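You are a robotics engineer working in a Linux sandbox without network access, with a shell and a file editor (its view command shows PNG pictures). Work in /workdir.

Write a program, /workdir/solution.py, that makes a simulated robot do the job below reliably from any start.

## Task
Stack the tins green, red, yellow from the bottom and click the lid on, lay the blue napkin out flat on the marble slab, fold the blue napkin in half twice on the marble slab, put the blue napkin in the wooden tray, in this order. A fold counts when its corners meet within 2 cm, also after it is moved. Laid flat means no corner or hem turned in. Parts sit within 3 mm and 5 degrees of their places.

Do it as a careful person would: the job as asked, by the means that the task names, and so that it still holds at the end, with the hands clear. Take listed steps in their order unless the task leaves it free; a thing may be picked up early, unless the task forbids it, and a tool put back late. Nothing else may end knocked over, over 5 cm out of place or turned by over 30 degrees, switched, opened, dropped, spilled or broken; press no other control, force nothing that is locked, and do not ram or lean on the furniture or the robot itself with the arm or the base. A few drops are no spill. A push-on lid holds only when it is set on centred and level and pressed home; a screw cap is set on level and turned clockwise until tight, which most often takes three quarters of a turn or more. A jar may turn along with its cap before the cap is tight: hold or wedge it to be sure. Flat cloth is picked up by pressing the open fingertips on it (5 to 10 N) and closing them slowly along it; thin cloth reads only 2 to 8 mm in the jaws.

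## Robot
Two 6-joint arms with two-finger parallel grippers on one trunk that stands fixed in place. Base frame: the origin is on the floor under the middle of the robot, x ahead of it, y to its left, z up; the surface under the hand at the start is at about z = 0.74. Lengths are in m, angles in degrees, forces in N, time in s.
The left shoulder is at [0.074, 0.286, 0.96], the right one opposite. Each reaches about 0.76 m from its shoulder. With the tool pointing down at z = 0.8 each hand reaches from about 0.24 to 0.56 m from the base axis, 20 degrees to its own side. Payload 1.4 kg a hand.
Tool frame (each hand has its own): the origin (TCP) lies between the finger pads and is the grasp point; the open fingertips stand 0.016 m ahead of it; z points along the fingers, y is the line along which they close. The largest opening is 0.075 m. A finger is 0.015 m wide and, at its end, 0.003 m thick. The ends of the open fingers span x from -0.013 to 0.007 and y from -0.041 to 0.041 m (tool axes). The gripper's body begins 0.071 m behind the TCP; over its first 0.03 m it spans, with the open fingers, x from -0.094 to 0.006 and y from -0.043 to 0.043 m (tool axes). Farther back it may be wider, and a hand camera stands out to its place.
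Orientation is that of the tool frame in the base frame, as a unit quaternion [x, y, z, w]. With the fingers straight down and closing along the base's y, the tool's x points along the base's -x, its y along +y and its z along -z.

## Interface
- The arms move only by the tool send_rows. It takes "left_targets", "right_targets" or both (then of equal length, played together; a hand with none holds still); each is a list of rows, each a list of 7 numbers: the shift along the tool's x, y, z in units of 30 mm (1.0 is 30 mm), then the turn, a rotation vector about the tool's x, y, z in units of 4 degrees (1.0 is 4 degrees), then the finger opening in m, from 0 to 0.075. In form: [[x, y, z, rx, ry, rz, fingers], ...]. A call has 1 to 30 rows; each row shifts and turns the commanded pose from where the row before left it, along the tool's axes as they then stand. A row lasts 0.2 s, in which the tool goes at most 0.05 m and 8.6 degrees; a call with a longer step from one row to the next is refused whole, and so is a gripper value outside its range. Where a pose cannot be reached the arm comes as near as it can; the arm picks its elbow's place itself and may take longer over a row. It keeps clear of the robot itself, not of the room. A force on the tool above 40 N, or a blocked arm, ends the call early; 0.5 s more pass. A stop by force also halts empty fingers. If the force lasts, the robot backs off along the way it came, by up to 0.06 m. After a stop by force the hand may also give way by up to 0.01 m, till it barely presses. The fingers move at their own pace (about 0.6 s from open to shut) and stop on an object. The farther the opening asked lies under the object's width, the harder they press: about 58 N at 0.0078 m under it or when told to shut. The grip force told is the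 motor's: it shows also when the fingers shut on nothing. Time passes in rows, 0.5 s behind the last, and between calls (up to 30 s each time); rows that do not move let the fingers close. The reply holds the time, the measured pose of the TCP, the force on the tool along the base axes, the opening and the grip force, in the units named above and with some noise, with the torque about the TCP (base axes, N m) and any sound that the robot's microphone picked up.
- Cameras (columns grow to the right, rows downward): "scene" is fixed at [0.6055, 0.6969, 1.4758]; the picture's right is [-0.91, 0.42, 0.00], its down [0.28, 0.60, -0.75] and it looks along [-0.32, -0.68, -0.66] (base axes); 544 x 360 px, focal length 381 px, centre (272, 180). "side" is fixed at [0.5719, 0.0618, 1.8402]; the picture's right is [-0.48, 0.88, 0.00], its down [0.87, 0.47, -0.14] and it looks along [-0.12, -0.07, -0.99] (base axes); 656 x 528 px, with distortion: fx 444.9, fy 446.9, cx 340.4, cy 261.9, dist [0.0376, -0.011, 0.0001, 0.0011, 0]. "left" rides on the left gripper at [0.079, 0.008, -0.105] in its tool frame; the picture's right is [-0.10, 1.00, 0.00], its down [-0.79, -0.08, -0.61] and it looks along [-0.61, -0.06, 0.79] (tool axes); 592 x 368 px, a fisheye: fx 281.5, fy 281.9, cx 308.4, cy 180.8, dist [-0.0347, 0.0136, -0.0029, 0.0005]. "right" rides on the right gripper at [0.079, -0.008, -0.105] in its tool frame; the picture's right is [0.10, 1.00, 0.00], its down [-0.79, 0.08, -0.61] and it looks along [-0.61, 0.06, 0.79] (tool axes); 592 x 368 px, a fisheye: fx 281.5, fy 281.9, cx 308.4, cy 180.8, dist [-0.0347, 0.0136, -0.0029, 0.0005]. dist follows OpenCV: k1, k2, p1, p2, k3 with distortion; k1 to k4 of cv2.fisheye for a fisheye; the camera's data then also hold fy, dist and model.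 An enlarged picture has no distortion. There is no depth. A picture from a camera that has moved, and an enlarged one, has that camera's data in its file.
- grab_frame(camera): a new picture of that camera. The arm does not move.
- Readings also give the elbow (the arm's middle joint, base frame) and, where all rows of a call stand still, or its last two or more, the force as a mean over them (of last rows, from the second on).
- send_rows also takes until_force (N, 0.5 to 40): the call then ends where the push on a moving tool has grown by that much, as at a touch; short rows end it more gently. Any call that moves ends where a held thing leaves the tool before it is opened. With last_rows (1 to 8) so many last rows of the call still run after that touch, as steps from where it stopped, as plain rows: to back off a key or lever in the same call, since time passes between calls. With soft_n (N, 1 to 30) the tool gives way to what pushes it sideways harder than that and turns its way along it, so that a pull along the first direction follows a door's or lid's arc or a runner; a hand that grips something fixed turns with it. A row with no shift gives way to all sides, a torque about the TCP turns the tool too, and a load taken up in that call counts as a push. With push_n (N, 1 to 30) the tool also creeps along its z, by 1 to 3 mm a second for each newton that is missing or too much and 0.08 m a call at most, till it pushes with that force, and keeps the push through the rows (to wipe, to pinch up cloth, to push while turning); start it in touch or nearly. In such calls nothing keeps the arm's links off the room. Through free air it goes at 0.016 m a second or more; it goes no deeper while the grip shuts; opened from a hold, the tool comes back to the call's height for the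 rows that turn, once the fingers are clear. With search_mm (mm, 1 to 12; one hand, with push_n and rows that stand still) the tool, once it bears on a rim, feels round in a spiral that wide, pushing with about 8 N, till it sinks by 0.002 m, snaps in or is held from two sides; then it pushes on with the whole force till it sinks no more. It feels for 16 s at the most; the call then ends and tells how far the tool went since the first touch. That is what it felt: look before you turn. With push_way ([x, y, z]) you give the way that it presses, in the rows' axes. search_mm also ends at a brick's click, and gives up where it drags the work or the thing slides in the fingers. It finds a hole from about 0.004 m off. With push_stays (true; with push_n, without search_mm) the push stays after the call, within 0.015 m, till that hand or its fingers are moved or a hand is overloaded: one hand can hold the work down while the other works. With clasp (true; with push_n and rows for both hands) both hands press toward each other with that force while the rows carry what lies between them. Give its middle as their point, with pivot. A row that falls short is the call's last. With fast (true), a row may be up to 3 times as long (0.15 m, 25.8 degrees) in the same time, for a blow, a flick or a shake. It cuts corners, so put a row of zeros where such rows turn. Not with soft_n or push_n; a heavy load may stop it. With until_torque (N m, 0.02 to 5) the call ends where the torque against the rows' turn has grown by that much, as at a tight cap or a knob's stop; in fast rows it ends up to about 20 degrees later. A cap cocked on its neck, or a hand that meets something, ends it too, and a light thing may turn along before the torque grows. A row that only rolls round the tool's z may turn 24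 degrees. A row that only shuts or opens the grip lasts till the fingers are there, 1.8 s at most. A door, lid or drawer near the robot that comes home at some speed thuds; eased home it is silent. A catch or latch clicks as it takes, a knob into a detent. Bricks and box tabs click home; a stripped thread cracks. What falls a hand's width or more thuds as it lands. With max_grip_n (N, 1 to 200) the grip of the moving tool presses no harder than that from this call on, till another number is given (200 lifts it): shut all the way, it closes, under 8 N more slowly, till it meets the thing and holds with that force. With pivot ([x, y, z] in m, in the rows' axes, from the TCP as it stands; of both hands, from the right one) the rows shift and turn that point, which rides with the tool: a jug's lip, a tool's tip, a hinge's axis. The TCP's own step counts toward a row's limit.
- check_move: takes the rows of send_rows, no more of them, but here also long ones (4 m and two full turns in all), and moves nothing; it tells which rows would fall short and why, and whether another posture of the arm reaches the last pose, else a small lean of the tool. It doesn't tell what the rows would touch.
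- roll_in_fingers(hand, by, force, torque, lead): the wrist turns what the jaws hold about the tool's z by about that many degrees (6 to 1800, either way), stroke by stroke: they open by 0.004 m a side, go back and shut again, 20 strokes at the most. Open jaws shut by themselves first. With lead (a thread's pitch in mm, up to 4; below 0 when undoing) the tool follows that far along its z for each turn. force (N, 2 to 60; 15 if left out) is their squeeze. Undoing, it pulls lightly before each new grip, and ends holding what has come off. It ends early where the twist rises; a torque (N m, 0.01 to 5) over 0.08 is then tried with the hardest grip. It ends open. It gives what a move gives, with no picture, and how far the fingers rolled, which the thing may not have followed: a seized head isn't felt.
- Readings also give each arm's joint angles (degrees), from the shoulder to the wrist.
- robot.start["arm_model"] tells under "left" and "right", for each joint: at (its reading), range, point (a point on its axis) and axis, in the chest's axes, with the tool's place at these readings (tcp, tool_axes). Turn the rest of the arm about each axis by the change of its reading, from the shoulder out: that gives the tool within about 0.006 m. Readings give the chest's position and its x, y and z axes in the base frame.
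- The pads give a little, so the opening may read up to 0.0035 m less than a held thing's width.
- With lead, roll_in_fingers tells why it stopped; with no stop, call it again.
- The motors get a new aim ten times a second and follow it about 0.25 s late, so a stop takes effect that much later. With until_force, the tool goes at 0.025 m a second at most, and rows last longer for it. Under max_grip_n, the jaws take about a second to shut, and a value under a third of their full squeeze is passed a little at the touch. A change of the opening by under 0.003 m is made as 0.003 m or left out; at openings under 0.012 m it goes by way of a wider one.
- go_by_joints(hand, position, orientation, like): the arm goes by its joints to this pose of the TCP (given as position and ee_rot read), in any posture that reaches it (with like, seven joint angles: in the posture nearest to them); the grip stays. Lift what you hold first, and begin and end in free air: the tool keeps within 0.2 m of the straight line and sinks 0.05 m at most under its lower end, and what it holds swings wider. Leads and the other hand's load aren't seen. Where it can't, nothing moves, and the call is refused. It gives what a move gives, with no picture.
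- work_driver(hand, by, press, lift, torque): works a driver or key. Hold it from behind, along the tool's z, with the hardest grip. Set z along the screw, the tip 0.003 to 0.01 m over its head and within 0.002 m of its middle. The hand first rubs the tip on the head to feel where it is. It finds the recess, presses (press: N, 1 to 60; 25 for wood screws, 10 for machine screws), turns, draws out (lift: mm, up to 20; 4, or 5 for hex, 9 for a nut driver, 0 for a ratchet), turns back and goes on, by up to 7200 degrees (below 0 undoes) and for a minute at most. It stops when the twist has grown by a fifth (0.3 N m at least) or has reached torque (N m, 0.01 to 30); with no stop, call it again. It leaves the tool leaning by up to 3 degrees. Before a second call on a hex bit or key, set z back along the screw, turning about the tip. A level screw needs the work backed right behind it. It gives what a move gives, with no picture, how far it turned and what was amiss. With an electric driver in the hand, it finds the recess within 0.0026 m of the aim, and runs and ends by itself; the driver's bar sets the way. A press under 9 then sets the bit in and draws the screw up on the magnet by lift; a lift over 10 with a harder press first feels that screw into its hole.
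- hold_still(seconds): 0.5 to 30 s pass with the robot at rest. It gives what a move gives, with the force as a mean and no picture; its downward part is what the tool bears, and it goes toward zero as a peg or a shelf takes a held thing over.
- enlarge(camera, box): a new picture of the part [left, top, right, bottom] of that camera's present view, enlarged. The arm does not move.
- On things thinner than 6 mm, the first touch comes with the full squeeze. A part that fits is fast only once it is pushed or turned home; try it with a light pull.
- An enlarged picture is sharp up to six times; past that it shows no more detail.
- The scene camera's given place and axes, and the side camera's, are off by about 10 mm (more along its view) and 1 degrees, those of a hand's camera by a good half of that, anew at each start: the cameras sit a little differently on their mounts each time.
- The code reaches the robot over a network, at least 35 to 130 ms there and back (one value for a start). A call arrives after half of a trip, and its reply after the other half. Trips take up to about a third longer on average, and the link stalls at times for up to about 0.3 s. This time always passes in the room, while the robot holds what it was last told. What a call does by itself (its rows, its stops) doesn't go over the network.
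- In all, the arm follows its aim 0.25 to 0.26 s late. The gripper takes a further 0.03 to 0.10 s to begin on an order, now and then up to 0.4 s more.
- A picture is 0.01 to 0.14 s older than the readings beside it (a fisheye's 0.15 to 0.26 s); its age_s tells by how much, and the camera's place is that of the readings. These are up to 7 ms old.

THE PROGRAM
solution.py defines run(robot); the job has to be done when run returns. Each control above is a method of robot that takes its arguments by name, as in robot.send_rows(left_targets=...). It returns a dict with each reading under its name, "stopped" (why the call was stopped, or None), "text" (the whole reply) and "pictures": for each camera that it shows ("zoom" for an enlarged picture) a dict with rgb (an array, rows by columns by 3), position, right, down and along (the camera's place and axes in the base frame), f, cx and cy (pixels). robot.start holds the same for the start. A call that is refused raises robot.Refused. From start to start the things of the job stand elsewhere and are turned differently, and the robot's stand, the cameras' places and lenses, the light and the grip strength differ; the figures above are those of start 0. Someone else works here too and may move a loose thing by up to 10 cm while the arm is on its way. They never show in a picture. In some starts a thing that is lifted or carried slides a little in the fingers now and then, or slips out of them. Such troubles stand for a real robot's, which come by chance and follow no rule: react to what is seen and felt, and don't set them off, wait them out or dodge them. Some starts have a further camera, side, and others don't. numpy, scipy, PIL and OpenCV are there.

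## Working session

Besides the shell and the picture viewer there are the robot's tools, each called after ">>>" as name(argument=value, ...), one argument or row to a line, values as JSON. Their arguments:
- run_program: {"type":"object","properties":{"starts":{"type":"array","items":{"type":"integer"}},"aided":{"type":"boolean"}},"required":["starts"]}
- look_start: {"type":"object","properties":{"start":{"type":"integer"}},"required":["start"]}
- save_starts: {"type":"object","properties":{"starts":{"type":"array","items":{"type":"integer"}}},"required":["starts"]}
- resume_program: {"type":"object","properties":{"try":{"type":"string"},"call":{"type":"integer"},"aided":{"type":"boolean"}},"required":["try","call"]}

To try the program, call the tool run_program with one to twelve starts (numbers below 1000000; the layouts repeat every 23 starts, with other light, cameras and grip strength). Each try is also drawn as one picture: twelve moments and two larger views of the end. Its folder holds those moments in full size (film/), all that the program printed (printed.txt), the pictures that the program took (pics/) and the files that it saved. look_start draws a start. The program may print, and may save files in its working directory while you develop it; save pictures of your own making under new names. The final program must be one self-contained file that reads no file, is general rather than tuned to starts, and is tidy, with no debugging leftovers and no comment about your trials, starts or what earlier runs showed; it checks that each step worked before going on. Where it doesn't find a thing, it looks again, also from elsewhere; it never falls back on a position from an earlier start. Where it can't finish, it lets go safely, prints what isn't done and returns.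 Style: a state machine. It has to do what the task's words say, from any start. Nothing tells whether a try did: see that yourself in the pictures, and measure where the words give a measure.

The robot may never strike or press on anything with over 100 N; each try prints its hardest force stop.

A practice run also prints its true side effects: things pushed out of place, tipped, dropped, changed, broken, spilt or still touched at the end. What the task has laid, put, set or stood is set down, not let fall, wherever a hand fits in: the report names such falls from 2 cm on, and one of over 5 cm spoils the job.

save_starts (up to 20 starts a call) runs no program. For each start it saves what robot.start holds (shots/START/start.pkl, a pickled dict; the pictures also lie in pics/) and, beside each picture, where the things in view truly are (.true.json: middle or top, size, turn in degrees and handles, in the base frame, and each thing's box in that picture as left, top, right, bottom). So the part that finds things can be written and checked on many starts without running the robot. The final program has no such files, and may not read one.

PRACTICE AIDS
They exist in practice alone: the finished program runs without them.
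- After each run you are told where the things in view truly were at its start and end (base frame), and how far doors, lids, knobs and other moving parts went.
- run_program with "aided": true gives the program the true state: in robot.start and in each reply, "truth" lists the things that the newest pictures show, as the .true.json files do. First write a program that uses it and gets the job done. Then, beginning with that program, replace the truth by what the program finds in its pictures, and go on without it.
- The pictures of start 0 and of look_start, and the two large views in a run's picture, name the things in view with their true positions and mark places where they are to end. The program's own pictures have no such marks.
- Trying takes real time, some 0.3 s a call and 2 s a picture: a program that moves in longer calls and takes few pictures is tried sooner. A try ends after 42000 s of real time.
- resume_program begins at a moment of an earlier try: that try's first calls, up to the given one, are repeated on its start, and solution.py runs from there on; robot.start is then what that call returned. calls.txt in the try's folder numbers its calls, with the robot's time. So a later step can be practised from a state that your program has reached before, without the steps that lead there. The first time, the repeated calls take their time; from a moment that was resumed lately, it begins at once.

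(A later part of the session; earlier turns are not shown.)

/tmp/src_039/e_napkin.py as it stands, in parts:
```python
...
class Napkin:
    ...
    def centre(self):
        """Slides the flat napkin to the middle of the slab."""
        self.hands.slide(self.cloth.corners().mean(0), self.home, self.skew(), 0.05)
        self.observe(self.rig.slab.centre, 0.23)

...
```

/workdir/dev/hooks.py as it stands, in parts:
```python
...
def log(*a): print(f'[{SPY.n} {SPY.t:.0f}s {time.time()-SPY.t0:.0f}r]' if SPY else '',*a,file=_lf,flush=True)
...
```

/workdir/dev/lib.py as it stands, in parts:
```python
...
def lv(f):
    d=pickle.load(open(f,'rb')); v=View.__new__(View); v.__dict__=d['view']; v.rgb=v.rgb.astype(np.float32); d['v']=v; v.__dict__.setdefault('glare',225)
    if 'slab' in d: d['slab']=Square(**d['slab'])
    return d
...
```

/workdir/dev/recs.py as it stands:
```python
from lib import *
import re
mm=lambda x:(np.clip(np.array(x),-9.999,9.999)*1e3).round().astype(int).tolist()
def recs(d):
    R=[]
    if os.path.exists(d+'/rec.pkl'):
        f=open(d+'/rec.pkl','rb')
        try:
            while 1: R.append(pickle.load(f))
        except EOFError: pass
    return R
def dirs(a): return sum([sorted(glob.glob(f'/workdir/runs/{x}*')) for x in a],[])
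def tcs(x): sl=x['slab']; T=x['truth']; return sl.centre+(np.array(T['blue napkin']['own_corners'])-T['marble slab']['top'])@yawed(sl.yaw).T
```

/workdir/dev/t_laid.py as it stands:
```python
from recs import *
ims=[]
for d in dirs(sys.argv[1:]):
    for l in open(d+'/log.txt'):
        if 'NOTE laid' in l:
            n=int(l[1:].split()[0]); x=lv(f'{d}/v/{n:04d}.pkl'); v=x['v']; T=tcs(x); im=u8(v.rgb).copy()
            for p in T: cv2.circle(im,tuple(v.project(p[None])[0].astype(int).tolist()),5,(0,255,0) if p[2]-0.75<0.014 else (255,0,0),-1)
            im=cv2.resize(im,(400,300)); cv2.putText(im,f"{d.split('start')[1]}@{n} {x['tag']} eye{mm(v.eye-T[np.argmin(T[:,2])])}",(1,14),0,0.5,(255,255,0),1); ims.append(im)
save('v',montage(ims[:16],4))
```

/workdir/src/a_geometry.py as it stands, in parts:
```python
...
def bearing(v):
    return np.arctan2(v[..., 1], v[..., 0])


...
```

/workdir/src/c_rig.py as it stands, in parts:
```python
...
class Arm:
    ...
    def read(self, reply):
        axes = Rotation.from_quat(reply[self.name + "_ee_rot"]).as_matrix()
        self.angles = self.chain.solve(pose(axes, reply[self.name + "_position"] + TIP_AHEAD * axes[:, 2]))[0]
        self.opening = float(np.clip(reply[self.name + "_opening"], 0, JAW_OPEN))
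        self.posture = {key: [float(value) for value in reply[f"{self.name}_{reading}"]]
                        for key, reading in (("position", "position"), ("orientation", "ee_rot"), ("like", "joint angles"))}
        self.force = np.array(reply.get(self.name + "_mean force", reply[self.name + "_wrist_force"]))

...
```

View /workdir/view/v.png

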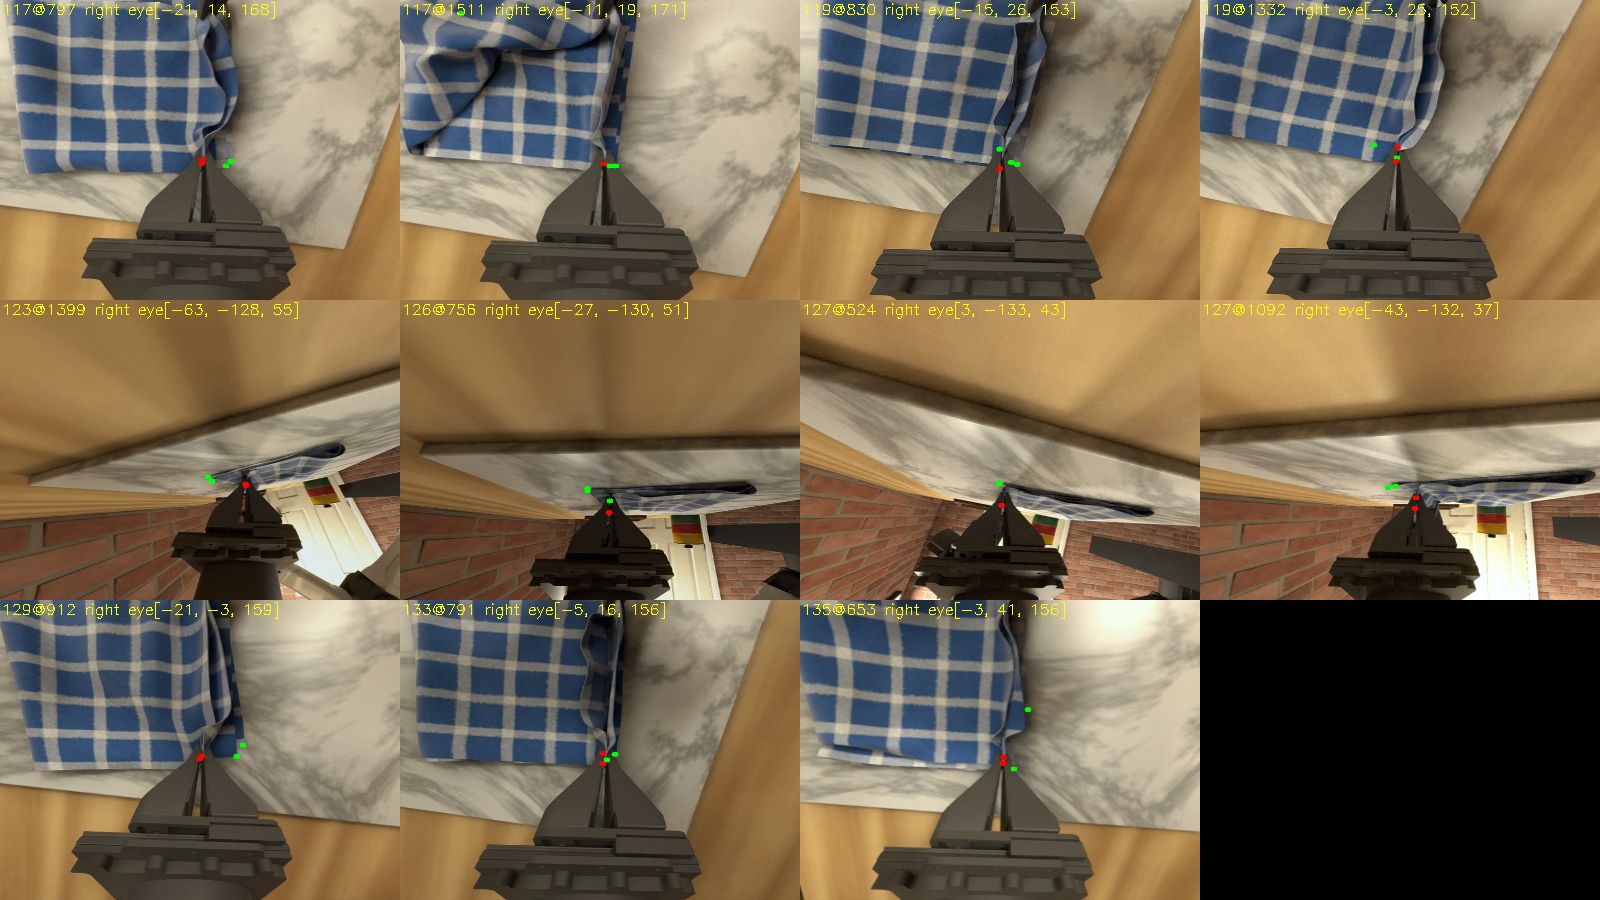

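```bash
cd /workdir/dev && sed -e 's/n=int(l\[1:\].split()\[0\]);/n=int(l[1:].split()[0])-2;/' t_laid.py > t_laid2.py && python3 t_laid2.py 225; grep -h "NOTE \(lower\|review\|stop\|laid\|final\|bias\|in hand\)" ../runs/225_start1{17,23,26,27,29,33}/log.txt | cut -c1-190
```

```text
[761 1040s 2040r] NOTE in hand 17 [[3, -2, -15], [-2, -2, -16]] 0.0019 [5, 16, 7]
[777 1062s 2131r] NOTE lower [14, -37, 0] [[-11, 46, 9], [-7, 51, 1]] [-173.   97.]
[781 1066s 2153r] NOTE lower [3, 20, 0] [[4, -6, 1], [0, -10, 9]] [-176.   94.]
[783 1067s 2159r] NOTE review [0, -6, 0] [[4, -1, 1], [0, -4, 9]]
[783 1067s 2159r] NOTE bias 0.009
[790 1074s 2186r] NOTE stop tip [-23, 4, 38] low [[4, 0, 1], [1, -4, 9]] top [[-19, -7, 47], [-18, -4, 48]] z [-0.2  0.6 -0.8]
[797 1080s 2214r] NOTE laid tip [-2, 9, 12] low [[22, 4, 1], [19, -1, 2]] top [[0, 2, 24], [0, 5, 24]] z [-0.1  0.5 -0.9]
[816 1104s 2256r] NOTE final tip [36, -86, 240] low [[23, 3, 1], [20, -2, 2]] top [[17, -6, 15], [24, 0, 4]] z [ 0.2  0.2 -1. ]
[1477 2138s 4485r] NOTE in hand 22 [[2, -2, -17], [5, -19, -5]] 0.0016 [5, 16, 5]
[1492 2159s 4569r] NOTE lower [7, -40, 0] [[-13, 77, 3], [-18, 82, 3]] [-173.   97.]
[1496 2164s 4591r] NOTE lower [-4, 47, 0] [[-7, -5, 3], [-2, -9, 3]] [-173.   97.]
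[1498 2165s 4597r] NOTE review [1, -4, 0] [[-2, -5, 3], [-7, -1, 3]]
[1498 2165s 4597r] NOTE bias 0.0
[1504 2170s 4625r] NOTE stop tip [-32, 1, 37] low [[-7, -4, 2], [-2, -5, 1]] top [[-138, 99, 12], [-26, -8, 48]] z [-0.2  0.6 -0.8]
[1511 2176s 4653r] NOTE laid tip [-10, 7, 14] low [[-2, -4, 2], [3, -3, 0]] top [[-127, 107, 11], [-7, 0, 28]] z [-0.1  0.5 -0.9]
[1525 2201s 4694r] NOTE final tip [80, -2, 273] low [[-1, -4, 2], [3, -4, 1]] top [[-125, 109, 11], [11, -7, 1]] z [ 0.3  0.3 -0.9]
[1366 2058s 4180r] NOTE in hand 17 [[-4, -4, -11], [3, -4, -18]] 0.0017 [5, 15, 6]
[1379 2077s 4261r] NOTE lower [17, -15, 0] [[-8, 26, 1], [-6, 36, 4]] [-174.   96.]
[1383 2081s 4281r] NOTE lower [-16, 16, 0] [[27, -5, 1], [28, 5, 4]] [171.  81.]
[1385 2083s 4286r] NOTE review [0, -1, 0] [[27, -4, 1], [28, 6, 4]]
[1385 2083s 4286r] NOTE bias 0.009
[1392 2089s 4318r] NOTE stop tip [-24, 11, 37] low [[27, -4, 1], [29, 5, 5]] top [[-23, -5, 45], [-22, 7, 47]] z [-0.1  0.7 -0.7]
[1399 2095s 4347r] NOTE laid tip [3, 10, 15] low [[46, -3, 1], [46, 6, 6]] top [[2, -5, 26], [4, 7, 26]] z [-0.   0.7 -0.7]
[1422 2124s 4395r] NOTE final tip [-176, -557, 276] low [[48, -2, 1], [49, 7, 6]] top [[29, -3, 7], [33, 3, 20]] z [ 0.3 -0.2 -0.9]
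[720 992s 2079r] NOTE in hand 19 [[1, -5, 2], [-5, -4, -20]] 0.0021 [4, 16, 5]
[735 1012s 2164r] NOTE lower [1, -7, 0] [[-5, 11, 1], [-2, 18, 1]] [-179.   91.]
[740 1017s 2185r] NOTE lower [-1, 15, 0] [[-1, -4, 1], [-4, -11, 1]] [-179.   91.]
[742 1018s 2189r] NOTE review [0, -1, 0] [[-1, -3, 1], [-4, -10, 1]]
[742 1018s 2189r] NOTE bias 0.0
[749 1024s 2213r] NOTE stop tip [-33, 7, 37] low [[-1, -3, 1], [-4, -9, 1]] top [[-33, 11, 38], [-29, -3, 55]] z [-0.1  0.7 -0.7]
[756 1029s 2238r] NOTE laid tip [-9, 8, 11] low [[13, -3, 1], [12, -9, 1]] top [[-9, 13, 12], [-9, 1, 31]] z [ 0.   0.7 -0.8]
[770 1050s 2273r] NOTE final tip [-191, -597, 279] low [[12, -4, 0], [11, -10, 1]] top [[10, 1, 16], [33, 3, 6]] z [ 0.3 -0.2 -0.9]
[492 663s 1233r] NOTE in hand 17 [[-5, 0, -13], [-1, -1, -20]] 0.002 [5, 18, 7]
[505 683s 1320r] NOTE lower [6, 26, 0] [[-4, -6, 2], [-1, -10, 1]] [-175.   95.]
[509 687s 1342r] NOTE lower [5, 25, 0] [[-3, -5, 2], [0, -9, 1]] [-175.   95.]
[511 688s 1347r] NOTE review [0, 0, 0] [[-3, -4, 2], [0, -8, 1]]
[511 688s 1347r] NOTE bias 0.009
[517 694s 1375r] NOTE stop tip [-26, 7, 38] low [[0, -8, 1], [-3, -4, 2]] top [[-24, -6, 52], [-24, 3, 52]] z [-0.   0.8 -0.6]
[524 699s 1411r] NOTE laid tip [0, 11, 12] low [[9, -6, 2], [9, -2, 2]] top [[0, 0, 28], [-1, 9, 27]] z [ 0.1  0.7 -0.7]
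[538 720s 1448r] NOTE final tip [-196, -661, 280] low [[3, -9, 1], [4, -5, 2]] top [[26, -2, 3], [21, 7, 7]] z [ 0.3 -0.2 -0.9]
[1059 1650s 4260r] NOTE in hand 17 [[-10, -2, -13], [10, -2, -14]] 0.0019 [5, 17, 7]
[1072 1669s 4338r] NOTE lower [12, 27, 0] [[3, -3, 11], [-6, -9, 10]] [-175.   95.]
[1076 1673s 4356r] NOTE lower [7, 24, 0] [[-2, -5, 10], [7, 1, 11]] [-176.   94.]
[1078 1675s 4361r] NOTE review [0, 1, 0] [[-2, -6, 10], [7, 0, 11]]
[1078 1675s 4361r] NOTE bias 0.0
[1085 1680s 4385r] NOTE stop tip [-35, 6, 36] low [[-2, -6, 10], [7, 0, 11]] top [[-36, -10, 38], [-34, 2, 52]] z [-0.   0.8 -0.6]
[1092 1686s 4417r] NOTE laid tip [-9, 11, 16] low [[9, -3, 5], [18, 0, 6]] top [[-12, -3, 21], [-9, 9, 34]] z [ 0.1  0.7 -0.7]
[1110 1712s 4454r] NOTE final tip [-198, -661, 282] low [[11, -5, 7], [20, 0, 8]] top [[11, -6, 8], [26, 13, 1]] z [ 0.3 -0.3 -0.9]
[880 1239s 2048r] NOTE in hand 22 [[4, 0, -12], [-3, 0, -12]] 0.0019 [6, 16, 7]
[893 1259s 2134r] NOTE lower [20, -74, 0] [[-16, 67, 4], [-10, 78, 4]] [-175.   95.]
[896 1263s 2160r] NOTE lower [11, -4, 0] [[-7, -3, 4], [-1, 8, 4]] [-177.   93.]
[898 1264s 2171r] NOTE review [0, -2, 0] [[-7, -2, 4], [-1, 9, 4]]
[898 1264s 2171r] NOTE bias 0.0
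[905 1271s 2209r] NOTE stop tip [-34, 3, 36] low [[1, 10, 4], [-5, -1, 5]] top [[-31, -8, 45], [-30, -5, 47]] z [-0.2  0.6 -0.8]
[912 1277s 2246r] NOTE laid tip [-12, 6, 10] low [[19, 15, 1], [16, 3, 1]] top [[-11, -3, 22], [-10, 0, 23]] z [-0.1  0.5 -0.9]
[926 1298s 2290r] NOTE final tip [49, -4, 252] low [[19, 14, 1], [16, 3, 1]] top [[6, -11, 8], [14, -6, 6]] z [ 0.3  0.2 -0.9]
[756 1049s 1938r] NOTE in hand 17 [[6, 0, -12], [5, 1, -21]] 0.0018 [3, 16, 7]
[770 1068s 2015r] NOTE lower [6, -11, 0] [[-11, 32, 8], [-6, 39, 3]] [-174.   96.]
[775 1074s 2038r] NOTE lower [2, 20, 0] [[-3, 7, 3], [-8, 1, 7]] [-174.   96.]
[777 1075s 2042r] NOTE review [0, 3, 0] [[-3, 4, 3], [-8, -2, 7]]
[777 1075s 2042r] NOTE bias 0.009
[784 1081s 2069r] NOTE stop tip [-23, 5, 35] low [[-3, 5, 3], [-7, -2, 8]] top [[-21, 5, 47], [-18, -4, 52]] z [-0.3  0.6 -0.8]
[791 1087s 2096r] NOTE laid tip [0, 9, 11] low [[9, 8, 0], [3, 1, 1]] top [[0, 10, 25], [1, 2, 31]] z [-0.1  0.5 -0.9]
[807 1116s 2136r] NOTE final tip [38, -12, 263] low [[8, 7, 1], [4, 1, 1]] top [[19, 5, 5], [26, 1, 1]] z [ 0.3  0.4 -0.9]
```

View /workdir/view/v.png

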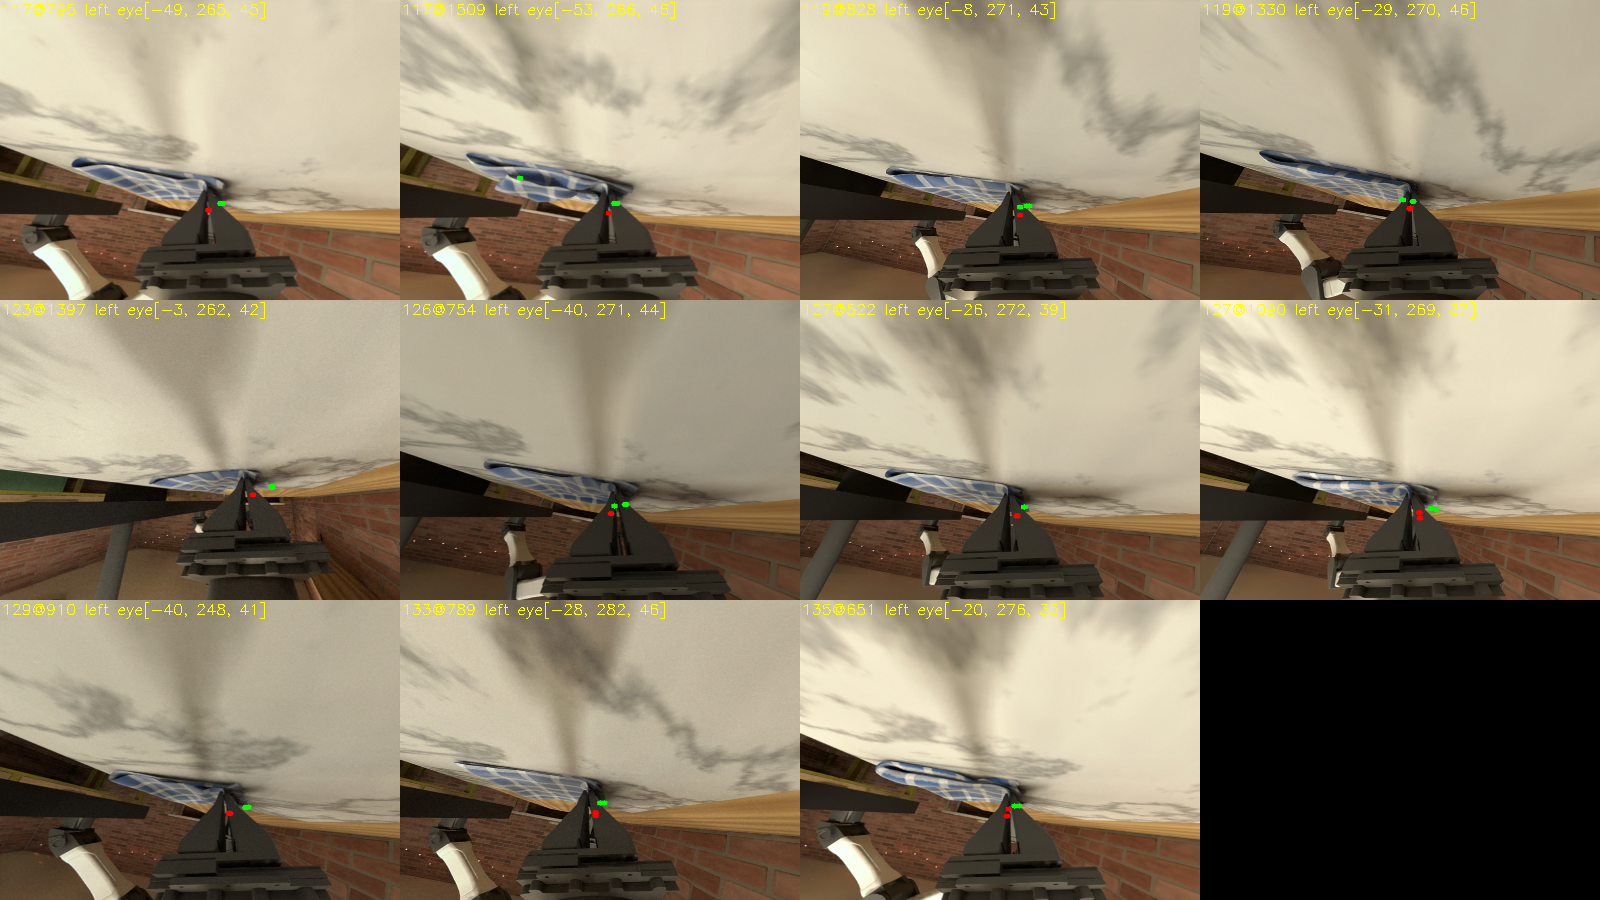

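```bash
cd /workdir/dev && cat t_ridge.py; cat > t_dip.py <<'E'
from recs import *
for d in dirs(sys.argv[1:]):
    L=open(d+'/log.txt').read().splitlines(); last={}
    for i,l in enumerate(L):
        m=re.match(r'\[(\d+) .*stripe (left|right) (\S+)',l)
        if m: last[m[2]]=int(m[1]),float(m[3])
        m=re.match(r'\[(\d+) .*shut \[(\S+), (\S+)\]',l)
        if m and 'stripe' in L[i-1] or m and 'stripe' in L[i-2]:
            for a,o in zip(('left','right'),(float(m[2]),float(m[3]))):
                f=f'{d}/v/{last[a][0]:04d}.pkl'
                if os.path.exists(f):
                    x=lv(f); H=x['hand']; y=H[:3,1]*np.sign(H[0,1])
                    print(d.split('/')[-1],m[1],a,'MISS' if o<0.8 else 'ok  ',o,'dip',round(np.degrees(y[2]),1),'z',round((H[2,3]-x['slab'].centre[2])*1e3,1),'axis',H[:3,2].round(2),'yaw',round(np.degrees(bearing(y))),'cam',np.sign(H[1,0]))
E
python3 t_dip.py 224 225 | sort -k1,1 -k3,3 -k2,2n
```

```text
from recs import *
bad=[];good=[]
for d in dirs(sys.argv[1:]):
    last={}; on=False
    for l in open(d+'/log.txt'):
        if not l.startswith('['): continue
        n=int(l[1:].split()[0])
        if 'NOTE flat' in l: on=True; cnt={'left':0,'right':0}
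        if on and ' stripe ' in l: last[l.split()[-2]]=n; cnt[l.split()[-2]]+=1
        if on and ' shut ' in l:
            on=False; o=eval(l.split('shut')[1])
            for h,w in zip(('left','right'),o):
                x=lv(f'{d}/v/{last[h]:04d}.pkl'); im=cv2.resize(u8(x['v'].rgb),(320,240)); tip=x['hand'][:3,3]
                cv2.putText(im,f"{d.split('start')[1]}@{n} {h} {w} z{(tip[2]-x['slab'].centre[2])*1e3:.1f} x{cnt[h]-1}",(1,14),0,0.5,(255,255,0),1); (bad if w<0.8 else good).append(im)
                print(d.split('start')[1],n,h[0],w,round((tip[2]-x['slab'].centre[2])*1e3,1),np.degrees(x['hand'][2,:2]).round(1),end=' | ')
            print()
save('v',montage(bad+good[1::5][:20-len(bad)],5))
224_start101 733 left ok   1.4 dip 0.6 z 4.1 axis [ 0.01  0.19 -0.98] yaw 1 cam 1.0
224_start101 1235 left MISS 0.0 dip 0.3 z 3.8 axis [-0.    0.19 -0.98] yaw 3 cam 1.0
224_start101 1308 left ok   1.7 dip 0.2 z 3.9 axis [-0.01  0.2  -0.98] yaw 4 cam 1.0
224_start101 733 right ok   1.6 dip -0.1 z 3.8 axis [-0.    0.11 -0.99] yaw 1 cam -1.0
224_start101 1235 right ok   1.7 dip 0.1 z 4.0 axis [-0.    0.11 -0.99] yaw 3 cam -1.0
224_start101 1308 right ok   1.7 dip -0.2 z 3.7 axis [-0.01  0.1  -0.99] yaw 4 cam -1.0
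224_start102 415 left ok   1.7 dip 0.2 z 3.6 axis [ 0.    0.2  -0.98] yaw 1 cam 1.0
224_start102 858 left ok   1.7 dip 0.4 z 4.1 axis [ 0.01  0.21 -0.98] yaw -2 cam 1.0
224_start102 1233 left ok   1.7 dip 0.0 z 5.0 axis [-0.    0.2  -0.98] yaw 1 cam 1.0
224_start102 415 right ok   1.2 dip -0.2 z 4.4 axis [-0.01  0.49 -0.87] yaw 1 cam -1.0
224_start102 858 right ok   1.7 dip -0.2 z 4.6 axis [ 0.01  0.4  -0.92] yaw -2 cam -1.0
224_start102 1233 right ok   1.7 dip -0.1 z 4.7 axis [-0.01  0.49 -0.87] yaw 1 cam -1.0
224_start103 534 left ok   1.6 dip -0.0 z 1.7 axis [-0.  0. -1.] yaw 0 cam -1.0
224_start103 823 left ok   1.2 dip 0.1 z 1.2 axis [ 0.    0.01 -1.  ] yaw -3 cam -1.0
224_start103 534 right ok   1.6 dip 0.1 z 1.5 axis [ 0.    0.21 -0.98] yaw 0 cam -1.0
224_start103 823 right ok   2.0 dip 0.0 z 1.4 axis [ 0.01  0.2  -0.98] yaw -3 cam -1.0
224_start105 409 left ok   1.7 dip -0.0 z 4.3 axis [ 0.   0.1 -1. ] yaw -1 cam 1.0
224_start105 449 left ok   1.7 dip 0.6 z 3.7 axis [ 0.01  0.09 -1.  ] yaw 0 cam 1.0
224_start105 492 left ok   1.7 dip -0.2 z 3.9 axis [-0.   0.1 -1. ] yaw 0 cam 1.0
224_start105 954 left ok   1.7 dip 0.0 z 4.7 axis [-0.    0.1  -0.99] yaw 2 cam 1.0
224_start105 1185 left MISS 0.0 dip -0.2 z 3.3 axis [-0.   0.1 -1. ] yaw -1 cam 1.0
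224_start105 1216 left ok   1.7 dip -0.0 z 3.9 axis [-0.   0.1 -1. ] yaw 0 cam 1.0
224_start105 1449 left ok   1.4 dip 0.3 z 5.8 axis [ 0.    0.1  -0.99] yaw 0 cam 1.0
224_start105 409 right MISS 0.0 dip 0.1 z 1.7 axis [ 0.  0. -1.] yaw -1 cam -1.0
224_start105 449 right MISS 0.0 dip 0.2 z 1.7 axis [ 0.    0.01 -1.  ] yaw 0 cam -1.0
224_start105 492 right ok   1.7 dip -0.2 z 1.3 axis [-0.  0. -1.] yaw 0 cam -1.0
224_start105 954 right ok   1.7 dip -0.2 z 1.4 axis [-0.  0. -1.] yaw 2 cam -1.0
224_start105 1185 right MISS 0.0 dip 0.4 z 0.8 axis [ 0.01  0.01 -1.  ] yaw -1 cam -1.0
224_start105 1216 right ok   2.0 dip -0.2 z 0.5 axis [-0.  0. -1.] yaw 0 cam -1.0
224_start105 1449 right ok   1.4 dip 0.2 z 0.7 axis [ 0. -0. -1.] yaw 1 cam -1.0
224_start108 784 left ok   1.6 dip -0.1 z 3.2 axis [ 0.    0.3  -0.95] yaw -1 cam 1.0
224_start108 1397 left ok   1.6 dip 0.3 z 3.7 axis [-0.    0.29 -0.96] yaw 1 cam 1.0
224_start108 784 right ok   1.6 dip 0.0 z 2.0 axis [ 0.    0.11 -0.99] yaw -1 cam -1.0
224_start108 1397 right ok   1.6 dip 0.3 z 2.4 axis [ 0.    0.11 -0.99] yaw 1 cam -1.0
224_start109 556 left ok   1.8 dip -0.3 z 2.3 axis [ 0.   -0.11 -0.99] yaw 4 cam 1.0
224_start109 864 left ok   1.4 dip -0.2 z 2.9 axis [ 0.   -0.21 -0.98] yaw 1 cam 1.0
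224_start109 1100 left ok   1.4 dip -0.3 z 4.2 axis [ 0.11 -0.57 -0.82] yaw 12 cam 1.0
224_start109 1434 left MISS 0.7 dip -0.2 z 5.0 axis [ 0.09 -0.57 -0.81] yaw 9 cam 1.0
224_start109 1469 left ok   1.8 dip -0.2 z 2.5 axis [ 0.08  0.18 -0.98] yaw -25 cam 1.0
224_start109 556 right ok   1.8 dip 0.0 z 1.0 axis [ 0. -0. -1.] yaw 4 cam 1.0
224_start109 864 right ok   1.4 dip -0.1 z 0.4 axis [-0. -0. -1.] yaw 1 cam 1.0
224_start109 1100 right ok   1.4 dip 0.0 z 0.8 axis [ 0.    0.01 -1.  ] yaw -3 cam -1.0
224_start109 1434 right MISS 0.0 dip -0.1 z 1.5 axis [-0.    0.01 -1.  ] yaw -6 cam -1.0
224_start109 1469 right ok   1.1 dip -0.0 z 0.5 axis [-0.  0. -1.] yaw -2 cam -1.0
224_start110 544 left ok   1.3 dip -0.2 z 5.3 axis [-0. -0. -1.] yaw 3 cam 1.0
224_start110 1031 left MISS 0.0 dip 0.2 z 4.9 axis [ 0. -0. -1.] yaw -2 cam 1.0
224_start110 1079 left ok   1.3 dip -0.3 z 4.5 axis [-0.01 -0.   -1.  ] yaw -5 cam 1.0
224_start110 1173 left ok   1.9 dip 0.2 z 5.3 axis [ 0. -0. -1.] yaw -3 cam 1.0
224_start110 1252 left ok   1.6 dip 0.0 z 4.5 axis [ 0. -0. -1.] yaw 4 cam 1.0
224_start110 544 right ok   1.6 dip -0.3 z 2.5 axis [-0.01  0.1  -0.99] yaw 3 cam -1.0
224_start110 1031 right MISS 0.0 dip 0.1 z 2.4 axis [ 0.    0.01 -1.  ] yaw -2 cam -1.0
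224_start110 1079 right MISS 0.0 dip -0.1 z 1.9 axis [-0.    0.01 -1.  ] yaw -5 cam -1.0
224_start110 1173 right MISS 0.0 dip -0.2 z 2.4 axis [-0.    0.02 -1.  ] yaw -3 cam -1.0
224_start110 1252 right ok   1.6 dip 0.1 z 2.6 axis [-0.01  0.11 -0.99] yaw 5 cam -1.0
224_start92 1189 left ok   1.1 dip 0.1 z 2.2 axis [ 0.    0.2  -0.98] yaw -1 cam 1.0
224_start92 1268 left ok   1.5 dip 0.4 z 2.4 axis [ 0.01  0.2  -0.98] yaw -1 cam 1.0
224_start92 1189 right MISS 0.0 dip 0.2 z -1.8 axis [ 0.    0.01 -1.  ] yaw -1 cam -1.0
224_start92 1268 right ok   2.0 dip 0.7 z 4.4 axis [ 0.01  0.01 -1.  ] yaw -1 cam -1.0
224_start93 890 left ok   1.8 dip 0.1 z 4.1 axis [-0.01  0.29 -0.96] yaw 3 cam 1.0
224_start93 890 right ok   1.8 dip 0.4 z 3.2 axis [-0.    0.21 -0.98] yaw 3 cam -1.0
224_start96 598 left MISS 0.5 dip 0.2 z 4.7 axis [ 0.01  0.2  -0.98] yaw -1 cam 1.0
224_start96 677 left ok   1.4 dip 0.3 z 4.3 axis [-0.    0.2  -0.98] yaw 2 cam 1.0
224_start96 1019 left ok   1.4 dip 0.3 z 4.7 axis [ 0.02  0.2  -0.98] yaw -4 cam 1.0
224_start96 598 right ok   1.4 dip 0.2 z 2.0 axis [ 0.01  0.11 -0.99] yaw -1 cam -1.0
224_start96 677 right ok   1.7 dip -0.2 z 2.0 axis [-0.01  0.1  -0.99] yaw 2 cam -1.0
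224_start96 1019 right ok   1.9 dip 0.3 z 2.9 axis [ 0.02  0.2  -0.98] yaw -4 cam -1.0
224_start97 502 left ok   1.6 dip -0.1 z 3.1 axis [ 0.    0.2  -0.98] yaw -1 cam 1.0
224_start97 1366 left ok   1.6 dip -0.1 z 2.9 axis [-0.02  0.2  -0.98] yaw 6 cam 1.0
224_start97 502 right ok   1.6 dip -0.4 z 0.5 axis [-0.01  0.11 -0.99] yaw -1 cam -1.0
224_start97 1366 right ok   2.0 dip -0.3 z 0.7 axis [-0.02  0.1  -0.99] yaw 6 cam -1.0
224_start99 613 left ok   1.5 dip -0.5 z 0.6 axis [-0.02  0.39 -0.92] yaw 2 cam 1.0
224_start99 889 left ok   1.7 dip -0.3 z 1.1 axis [-0.    0.38 -0.92] yaw 0 cam 1.0
224_start99 613 right ok   1.7 dip -0.3 z 3.0 axis [-0.02  0.58 -0.82] yaw 2 cam -1.0
224_start99 889 right ok   1.6 dip 0.1 z 3.9 axis [ 0.    0.59 -0.81] yaw 0 cam -1.0
225_start117 432 left MISS 0.0 dip 0.3 z 3.5 axis [ 0.02  0.3  -0.96] yaw -3 cam 1.0
225_start117 486 left MISS 0.0 dip 0.1 z 3.4 axis [ 0.01  0.3  -0.95] yaw -2 cam 1.0
225_start117 570 left ok   1.9 dip 0.5 z 3.6 axis [ 0.02  0.29 -0.96] yaw -1 cam 1.0
225_start117 1112 left MISS 0.0 dip 0.3 z 3.3 axis [-0.    0.28 -0.96] yaw 2 cam 1.0
225_start117 1197 left MISS 0.0 dip 0.5 z 3.5 axis [ 0.02  0.28 -0.96] yaw -3 cam 1.0
225_start117 1312 left ok   1.8 dip 0.2 z 3.5 axis [ 0.01  0.29 -0.96] yaw 0 cam 1.0
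225_start117 432 right ok   1.7 dip -0.1 z 3.7 axis [ 0.01  0.2  -0.98] yaw -3 cam -1.0
225_start117 486 right ok   1.6 dip 0.3 z 4.1 axis [ 0.02  0.21 -0.98] yaw -3 cam -1.0
225_start117 570 right ok   1.7 dip 0.1 z 4.2 axis [ 0.01  0.21 -0.98] yaw -2 cam -1.0
225_start117 1112 right ok   1.7 dip -0.0 z 3.9 axis [-0.01  0.2  -0.98] yaw 2 cam -1.0
225_start117 1197 right ok   1.8 dip 0.1 z 3.8 axis [ 0.01  0.21 -0.98] yaw -3 cam -1.0
225_start117 1312 right ok   1.7 dip 0.4 z 4.0 axis [ 0.01  0.2  -0.98] yaw 0 cam -1.0
225_start119 627 left MISS 0.0 dip 0.1 z 4.6 axis [-0.    0.21 -0.98] yaw 1 cam 1.0
225_start119 657 left ok   1.3 dip -0.2 z 5.0 axis [-0.    0.2  -0.98] yaw 0 cam 1.0
225_start119 1189 left ok   1.6 dip -0.1 z 4.4 axis [ 0.01  0.2  -0.98] yaw -4 cam 1.0
225_start119 627 right MISS 0.0 dip -0.2 z 2.9 axis [-0.01  0.1  -1.  ] yaw 1 cam -1.0
225_start119 657 right ok   1.8 dip 0.0 z 3.1 axis [ 0.    0.11 -0.99] yaw 0 cam -1.0
225_start119 1189 right ok   1.8 dip -0.2 z 2.9 axis [ 0.    0.1  -0.99] yaw -4 cam -1.0
225_start122 843 left ok   1.4 dip -0.1 z 4.6 axis [ 0.01  0.58 -0.82] yaw -1 cam -1.0
225_start122 843 right ok   1.7 dip 0.0 z 5.0 axis [ 0.01  0.58 -0.82] yaw -1 cam -1.0
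225_start123 435 left MISS 0.0 dip -0.0 z 3.3 axis [-0.    0.1  -0.99] yaw 1 cam 1.0
225_start123 510 left ok   1.7 dip -0.1 z 2.9 axis [-0.    0.1  -0.99] yaw 0 cam 1.0
225_start123 548 left ok   1.7 dip 0.5 z 3.3 axis [ 0.01  0.1  -1.  ] yaw -2 cam 1.0
225_start123 802 left ok   1.2 dip 0.1 z 3.2 axis [ 0.    0.1  -0.99] yaw -1 cam 1.0
225_start123 885 left ok   1.4 dip 0.3 z 3.4 axis [ 0.01  0.09 -1.  ] yaw -2 cam 1.0
225_start123 963 left ok   1.4 dip 0.1 z 3.0 axis [ 0.    0.1  -0.99] yaw 0 cam 1.0
225_start123 1053 left ok   1.7 dip 0.4 z 3.4 axis [ 0.01  0.1  -1.  ] yaw -2 cam 1.0
225_start123 1124 left ok   1.7 dip 0.2 z 2.8 axis [ 0.    0.1  -0.99] yaw 0 cam 1.0
225_start123 1221 left ok   1.4 dip -0.2 z 2.8 axis [-0.   0.1 -1. ] yaw 0 cam 1.0
225_start123 435 right MISS 0.0 dip -0.1 z -0.5 axis [-0.    0.01 -1.  ] yaw 1 cam -1.0
225_start123 510 right MISS 0.0 dip -0.0 z -0.8 axis [-0.  0. -1.] yaw 0 cam -1.0
225_start123 548 right ok   2.0 dip -0.1 z -1.0 axis [-0. -0. -1.] yaw -1 cam -1.0
225_start123 802 right MISS 0.0 dip -0.5 z -0.9 axis [-0.01  0.   -1.  ] yaw -2 cam -1.0
225_start123 885 right MISS 0.0 dip -0.3 z -0.8 axis [-0.01 -0.01 -1.  ] yaw -3 cam -1.0
225_start123 963 right MISS 0.0 dip -0.3 z -1.0 axis [-0.01 -0.   -1.  ] yaw 0 cam -1.0
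225_start123 1053 right MISS 0.0 dip 0.1 z -0.9 axis [ 0.    0.01 -1.  ] yaw -2 cam -1.0
225_start123 1124 right MISS 0.0 dip -0.5 z -0.3 axis [-0.01  0.1  -1.  ] yaw 0 cam -1.0
225_start123 1221 right ok   1.7 dip -0.3 z -1.1 axis [-0.01  0.   -1.  ] yaw 0 cam -1.0
225_start124 600 left ok   1.4 dip 0.4 z 3.8 axis [ 0.    0.19 -0.98] yaw 1 cam 1.0
225_start124 1073 left ok   1.4 dip -0.1 z 3.2 axis [ 0.01  0.2  -0.98] yaw -2 cam 1.0
225_start124 1524 left ok   1.4 dip 0.0 z 3.4 axis [-0.    0.2  -0.98] yaw 0 cam 1.0
225_start124 600 right ok   1.8 dip -0.3 z 1.8 axis [-0.01  0.09 -1.  ] yaw 1 cam 1.0
225_start124 1073 right ok   1.8 dip 0.0 z 3.0 axis [ 0.01  0.21 -0.98] yaw -2 cam -1.0
225_start124 1524 right ok   1.8 dip 0.0 z 2.0 axis [-0.    0.1  -0.99] yaw 0 cam -1.0
225_start126 548 left ok   6.1 dip -0.1 z 2.0 axis [-0.  0. -1.] yaw 0 cam -1.0
225_start126 1166 left ok   8.7 dip 0.0 z 1.9 axis [ 0.    0.01 -1.  ] yaw 0 cam -1.0
225_start126 548 right ok   1.9 dip 0.2 z 2.3 axis [ 0.    0.21 -0.98] yaw 0 cam -1.0
225_start126 1166 right ok   1.7 dip 0.4 z 2.2 axis [ 0.01  0.21 -0.98] yaw 0 cam -1.0
225_start127 397 left ok   1.9 dip 0.2 z 3.7 axis [ 0.    0.1  -0.99] yaw 0 cam 1.0
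225_start127 929 left ok   1.7 dip 0.1 z 4.2 axis [ 0.    0.1  -0.99] yaw -1 cam 1.0
225_start127 397 right ok   1.9 dip -0.2 z 3.6 axis [ 0.    0.49 -0.87] yaw -1 cam -1.0
225_start127 929 right ok   1.9 dip -0.2 z 2.1 axis [ 0.01  0.4  -0.92] yaw -1 cam -1.0
225_start129 731 left ok   1.6 dip 0.3 z 3.8 axis [ 0.    0.29 -0.96] yaw 0 cam 1.0
225_start129 731 right ok   1.6 dip 0.0 z 2.2 axis [-0.    0.1  -0.99] yaw 0 cam -1.0
225_start132 620 left MISS 0.0 dip -0.8 z 3.4 axis [-0.02 -0.21 -0.98] yaw -1 cam 1.0
225_start132 664 left ok   2.0 dip -0.2 z 3.3 axis [-0.01 -0.21 -0.98] yaw -1 cam 1.0
225_start132 620 right ok   1.6 dip 0.1 z 1.1 axis [ 0.    0.01 -1.  ] yaw -1 cam -1.0
225_start132 664 right ok   1.6 dip 0.1 z 1.0 axis [ 0.    0.01 -1.  ] yaw -1 cam -1.0
225_start133 601 left ok   1.4 dip -0.0 z 2.2 axis [-0.   -0.01 -1.  ] yaw 5 cam 1.0
225_start133 1390 left ok   1.8 dip 0.1 z 2.1 axis [ 0.   -0.01 -1.  ] yaw 1 cam 1.0
225_start133 601 right ok   1.8 dip -0.2 z 2.5 axis [-0.01  0.11 -0.99] yaw 6 cam -1.0
225_start133 1390 right ok   1.4 dip -0.1 z 1.9 axis [-0.    0.11 -0.99] yaw 0 cam -1.0
225_start135 515 left ok   1.3 dip -0.3 z 2.4 axis [-0.02  0.19 -0.98] yaw 4 cam 1.0
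225_start135 1323 left ok   1.5 dip -0.2 z 2.5 axis [-0.    0.19 -0.98] yaw 0 cam 1.0
225_start135 515 right ok   1.5 dip -0.5 z 0.9 axis [-0.01  0.09 -1.  ] yaw 4 cam 1.0
225_start135 1323 right MISS 0.0 dip -0.3 z 2.4 axis [-0.01  0.21 -0.98] yaw 0 cam -1.0
```

```bash
cd /workdir && for d in runs/224_* runs/225_*; do grep -h "NOTE \(flat\|result\)" $d/log.txt | awk -v d=${d#runs/} '/NOTE flat/{f=$0} /NOTE result/{sub(/.*diag /,"",f); sub(/ open.*/,"",f); r=$0; sub(/.*result /,"",r); print d, $1, f, "|", r}'; done | sed 's/, /,/g' | cut -c1-200; cat dev/t_bf.py
```

```text
224_start101 [759 [431,441] [432,444] z [12,6,1,4] top 14 | left [-3,5,1] right [2,1,6] top 12 est 3 sides [153,317,148,317]
224_start101 [1334 [442,435] [437,436] z [2,5,1,1] top 11 | left [2,1,1] right [-1,2,7] top 18 est 4 sides [146,312,153,306]
224_start102 [439 [437,434] [437,438] z [1,5,1,1] top 11 | left [5,-5,0] right [-2,5,3] top 14 est 4 sides [155,310,154,311]
224_start102 [882 [424,438] [438,441] z [1,1,16,1] top 21 | left [-31,7,6] right [2,7,2] top 22 est 9999 sides [154,299,153,313]
224_start102 [1261 [428,441] [434,442] z [1,1,9,1] top 12 | left [0,-8,15] right [-7,-10,-2] top 23 est 7 sides [156,320,149,313]
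224_start103 [562 [438,427] [440,438] z [1,13,4,1] top 13 | left [4,1,6] right [-4,13,14] top 22 est 1 sides [143,313,151,314]
224_start103 [847 [432,444] [445,446] z [1,3,9,1] top 12 | left [-20,7,2] right [4,-3,4] top 20 est 15 sides [155,322,152,320]
224_start105 [520 [433,433] [431,436] z [3,1,1,3] top 13 | left [2,7,0] right [1,-1,0] top 15 est 1 sides [151,314,153,315]
224_start105 [986 [438,448] [446,454] z [1,1,6,1] top 10 | left [0,-3,3] right [3,-2,0] top 23 est 9999 sides [152,315,149,313]
224_start105 [1244 [434,433] [432,437] z [1,2,1,1] top 10 | left [1,0,0] right [7,1,-1] top 17 est 9999 sides [155,308,151,313]
224_start105 [1477 [439,440] [440,442] z [4,4,6,1] top 12 | left [-28,-3,3] right [1,6,5] top 14 est 22 sides [149,308,159,315]
224_start108 [811 [439,437] [436,442] z [6,10,1,3] top 11 | left [4,-1,0] right [-2,-2,11] top 20 est 4 sides [140,312,154,311]
224_start108 [1424 [436,436] [441,442] z [9,12,1,1] top 13 | left [4,-4,0] right [1,3,17] top 18 est 3 sides [153,310,155,310]
224_start109 [587 [431,442] [442,445] z [14,1,1,2] top 14 | left [-5,-4,0] right [-16,-3,1] top 14 est 9999 sides [152,314,156,308]
224_start109 [891 [440,446] [444,447] z [1,1,1,1] top 9 | left [2,-6,0] right [-23,-6,-8] top 20 est 20 sides [154,318,154,309]
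224_start109 [1127 [434,434] [443,438] z [3,1,1,1] top 15 | left [10,9,-1] right [19,1,-6] top 21 est 4 sides [147,308,154,309]
224_start109 [1500 [433,421] [438,434] z [1,10,9,14] top 14 | left [19,12,23] right [-29,-2,7] top 23 est 6 sides [154,296,149,306]
224_start110 [572 [436,436] [441,437] z [1,1,14,1] top 14 | left [-11,5,14] right [1,7,0] top 19 est 6 sides [143,312,144,313]
224_start110 [1284 [436,429] [438,437] z [1,8,10,1] top 16 | left [-7,1,2] right [2,5,3] top 17 est 7 sides [157,310,147,312]
224_start92 [1299 [417,433] [434,436] z [1,3,1,2] top 12 | left [-10,-18,-2] right [9,-1,-5] top 20 est 7 sides [152,306,143,311]
224_start93 [921 [419,440] [423,445] z [1,4,16,1] top 16 | left [-2,-8,12] right [8,-5,4] top 22 est 4 sides [158,304,151,310]
224_start96 [705 [443,436] [443,444] z [1,1,3,1] top 8 | left [54,-7,-9] right [-4,-5,-2] top 21 est 3 sides [144,307,161,314]
224_start96 [1051 [432,436] [439,440] z [8,1,9,1] top 14 | left [1,-2,3] right [5,4,4] top 17 est 9999 sides [155,312,143,313]
224_start97 [530 [443,430] [442,436] z [1,3,1,1] top 12 | left [2,4,1] right [-5,6,3] top 22 est 6 sides [147,313,151,319]
224_start97 [1390 [439,435] [443,440] z [3,3,3,1] top 11 | left [3,-3,8] right [-2,6,4] top 16 est 4 sides [150,310,148,316]
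224_start99 [637 [439,439] [442,445] z [1,1,4,1] top 11 | left [2,0,6] right [7,3,2] top 17 est 2 sides [152,313,148,313]
224_start99 [913 [424,431] [441,435] z [1,1,20,5] top 20 | left [-24,5,14] right [-2,19,-4] top 22 est 9999 sides [146,321,148,302]
225_start117 [694 [449,433] [444,446] z [1,13,3,2] top 13 | left [4,-5,8] right [-12,1,13] top 14 est 1 sides [155,312,158,314]
225_start117 [1392 [441,436] [445,442] z [9,9,1,2] top 9 | left [1,-5,-1] right [2,-1,12] top 22 est 4 sides [143,315,150,311]
225_start119 [731 [426,438] [438,440] z [13,1,1,1] top 13 | left [1,-7,0] right [16,-19,4] top 15 est 2 sides [157,312,151,314]
225_start119 [1245 [424,439] [441,443] z [1,1,13,3] top 13 | left [-10,-20,9] right [-14,-7,-1] top 22 est 10 sides [152,321,151,315]
225_start122 [913 [433,435] [437,432] z [7,1,1,1] top 11 | left [-10,-10,-10] right [-16,-19,0] top 17 est 16 sides [153,321,151,317]
225_start123 [637 [436,433] [438,434] z [2,1,1,1] top 11 | left [-20,8,-1] right [6,6,4] top 20 est 18 sides [159,320,157,314]
225_start123 [1287 [438,438] [440,441] z [3,1,5,7] top 10 | left [-11,4,2] right [7,0,0] top 21 est 8 sides [154,316,150,328]
225_start124 [718 [434,443] [436,441] z [1,1,10,1] top 11 | left [-5,-7,2] right [-13,-11,1] top 24 est 12 sides [140,314,152,310]
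225_start124 [1146 [416,440] [423,440] z [1,1,16,12] top 16 | left [-35,-3,20] right [-7,-2,1] top 24 est 22 sides [148,313,159,301]
225_start124 [1638 [435,441] [435,443] z [1,1,1,3] top 10 | left [5,-11,3] right [-9,-13,-2] top 21 est 10 sides [146,324,151,310]
225_start126 [660 [438,437] [444,446] z [12,1,1,13] top 13 | left [7,-2,0] right [-6,-3,2] top 12 est 4 sides [155,315,156,318]
225_start127 [440 [433,440] [439,438] z [3,1,1,1] top 13 | left [-5,-2,0] right [7,-1,0] top 13 est 4 sides [156,314,155,315]
225_start127 [999 [433,434] [441,442] z [14,12,3,2] top 14 | left [5,-9,0] right [-15,-11,4] top 19 est 10 sides [153,310,145,311]
225_start129 [808 [445,445] [443,448] z [1,1,1,1] top 7 | left [11,-6,0] right [-7,-4,0] top 15 est 9 sides [153,322,160,305]
225_start133 [671 [432,440] [434,438] z [2,1,1,5] top 12 | left [5,-2,4] right [7,-5,7] top 14 est 3 sides [153,310,151,320]
225_start133 [1507 [430,445] [433,448] z [5,1,1,1] top 11 | left [2,-7,1] right [-3,-10,0] top 19 est 6 sides [149,320,151,310]
225_start135 [552 [433,441] [436,440] z [12,8,2,4] top 12 | left [45,-8,-12] right [-2,-12,8] top 16 est 4 sides [151,300,159,320]
from recs import *
ims=[]
for d in dirs(sys.argv[1:-1]):
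    R=recs(d); ns=[pickle.load(open(f,'rb')) for f in sorted(glob.glob(d+'/n/*.pkl'))]
    for i,r in enumerate(R):
        if r['tag']=='before fold_once': bef=r; pin=R[i+1] if i+1<len(R) else None
        if r['tag']!='after fold_once': continue
        o=cdist(bef['est'],bef['true']).argmin(1); c=r['true'][o]; b=bef['true'][o]; parts=[]
        for rr,t,hx in((bef,b,0.17),(r,c,0.1)):
            n=[x for x in ns if x['n']<=rr['n']][-1]; im=cv2.imdecode(n['im'],1); pl=Plan(n['centre'],0.3,0.001); m=rr['est'].mean(0)
            P=m+np.dstack(np.meshgrid(np.arange(0.18,-0.18,-0.00075),np.arange(hx,-hx,-0.00075)))@[LEFT,AHEAD]
            q=pl.cells(P.reshape(-1,3)).reshape(*P.shape[:2],2).astype(np.float32); im=u8(cv2.remap(im,q[...,0],q[...,1],cv2.INTER_LINEAR)*1.25)
            px=lambda p:(int((0.18-(p-m)[1])/0.00075),int((hx-(p-m)[0])/0.00075))
            for k,p in enumerate(t): cv2.circle(im,px(p),2,(255,0,0) if k in(1,2) else (0,200,0),-1)
            if rr is bef:
                for h in HANDS: cv2.circle(im,px(pin['tips'][h][:3,3]),3,(255,255,0),-1)
            parts.append(im)
        im=np.vstack(parts); cv2.putText(im,f"{d.split('start')[1]}@{bef['n']} L{mm(c[2]-c[3])} R{mm(c[1]-c[0])}",(1,465),0,0.55,(255,0,0),2); ims.append(im)
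k=int(sys.argv[-1]); print(len(ims)); save('v',montage(ims[k:k+8],4))
```

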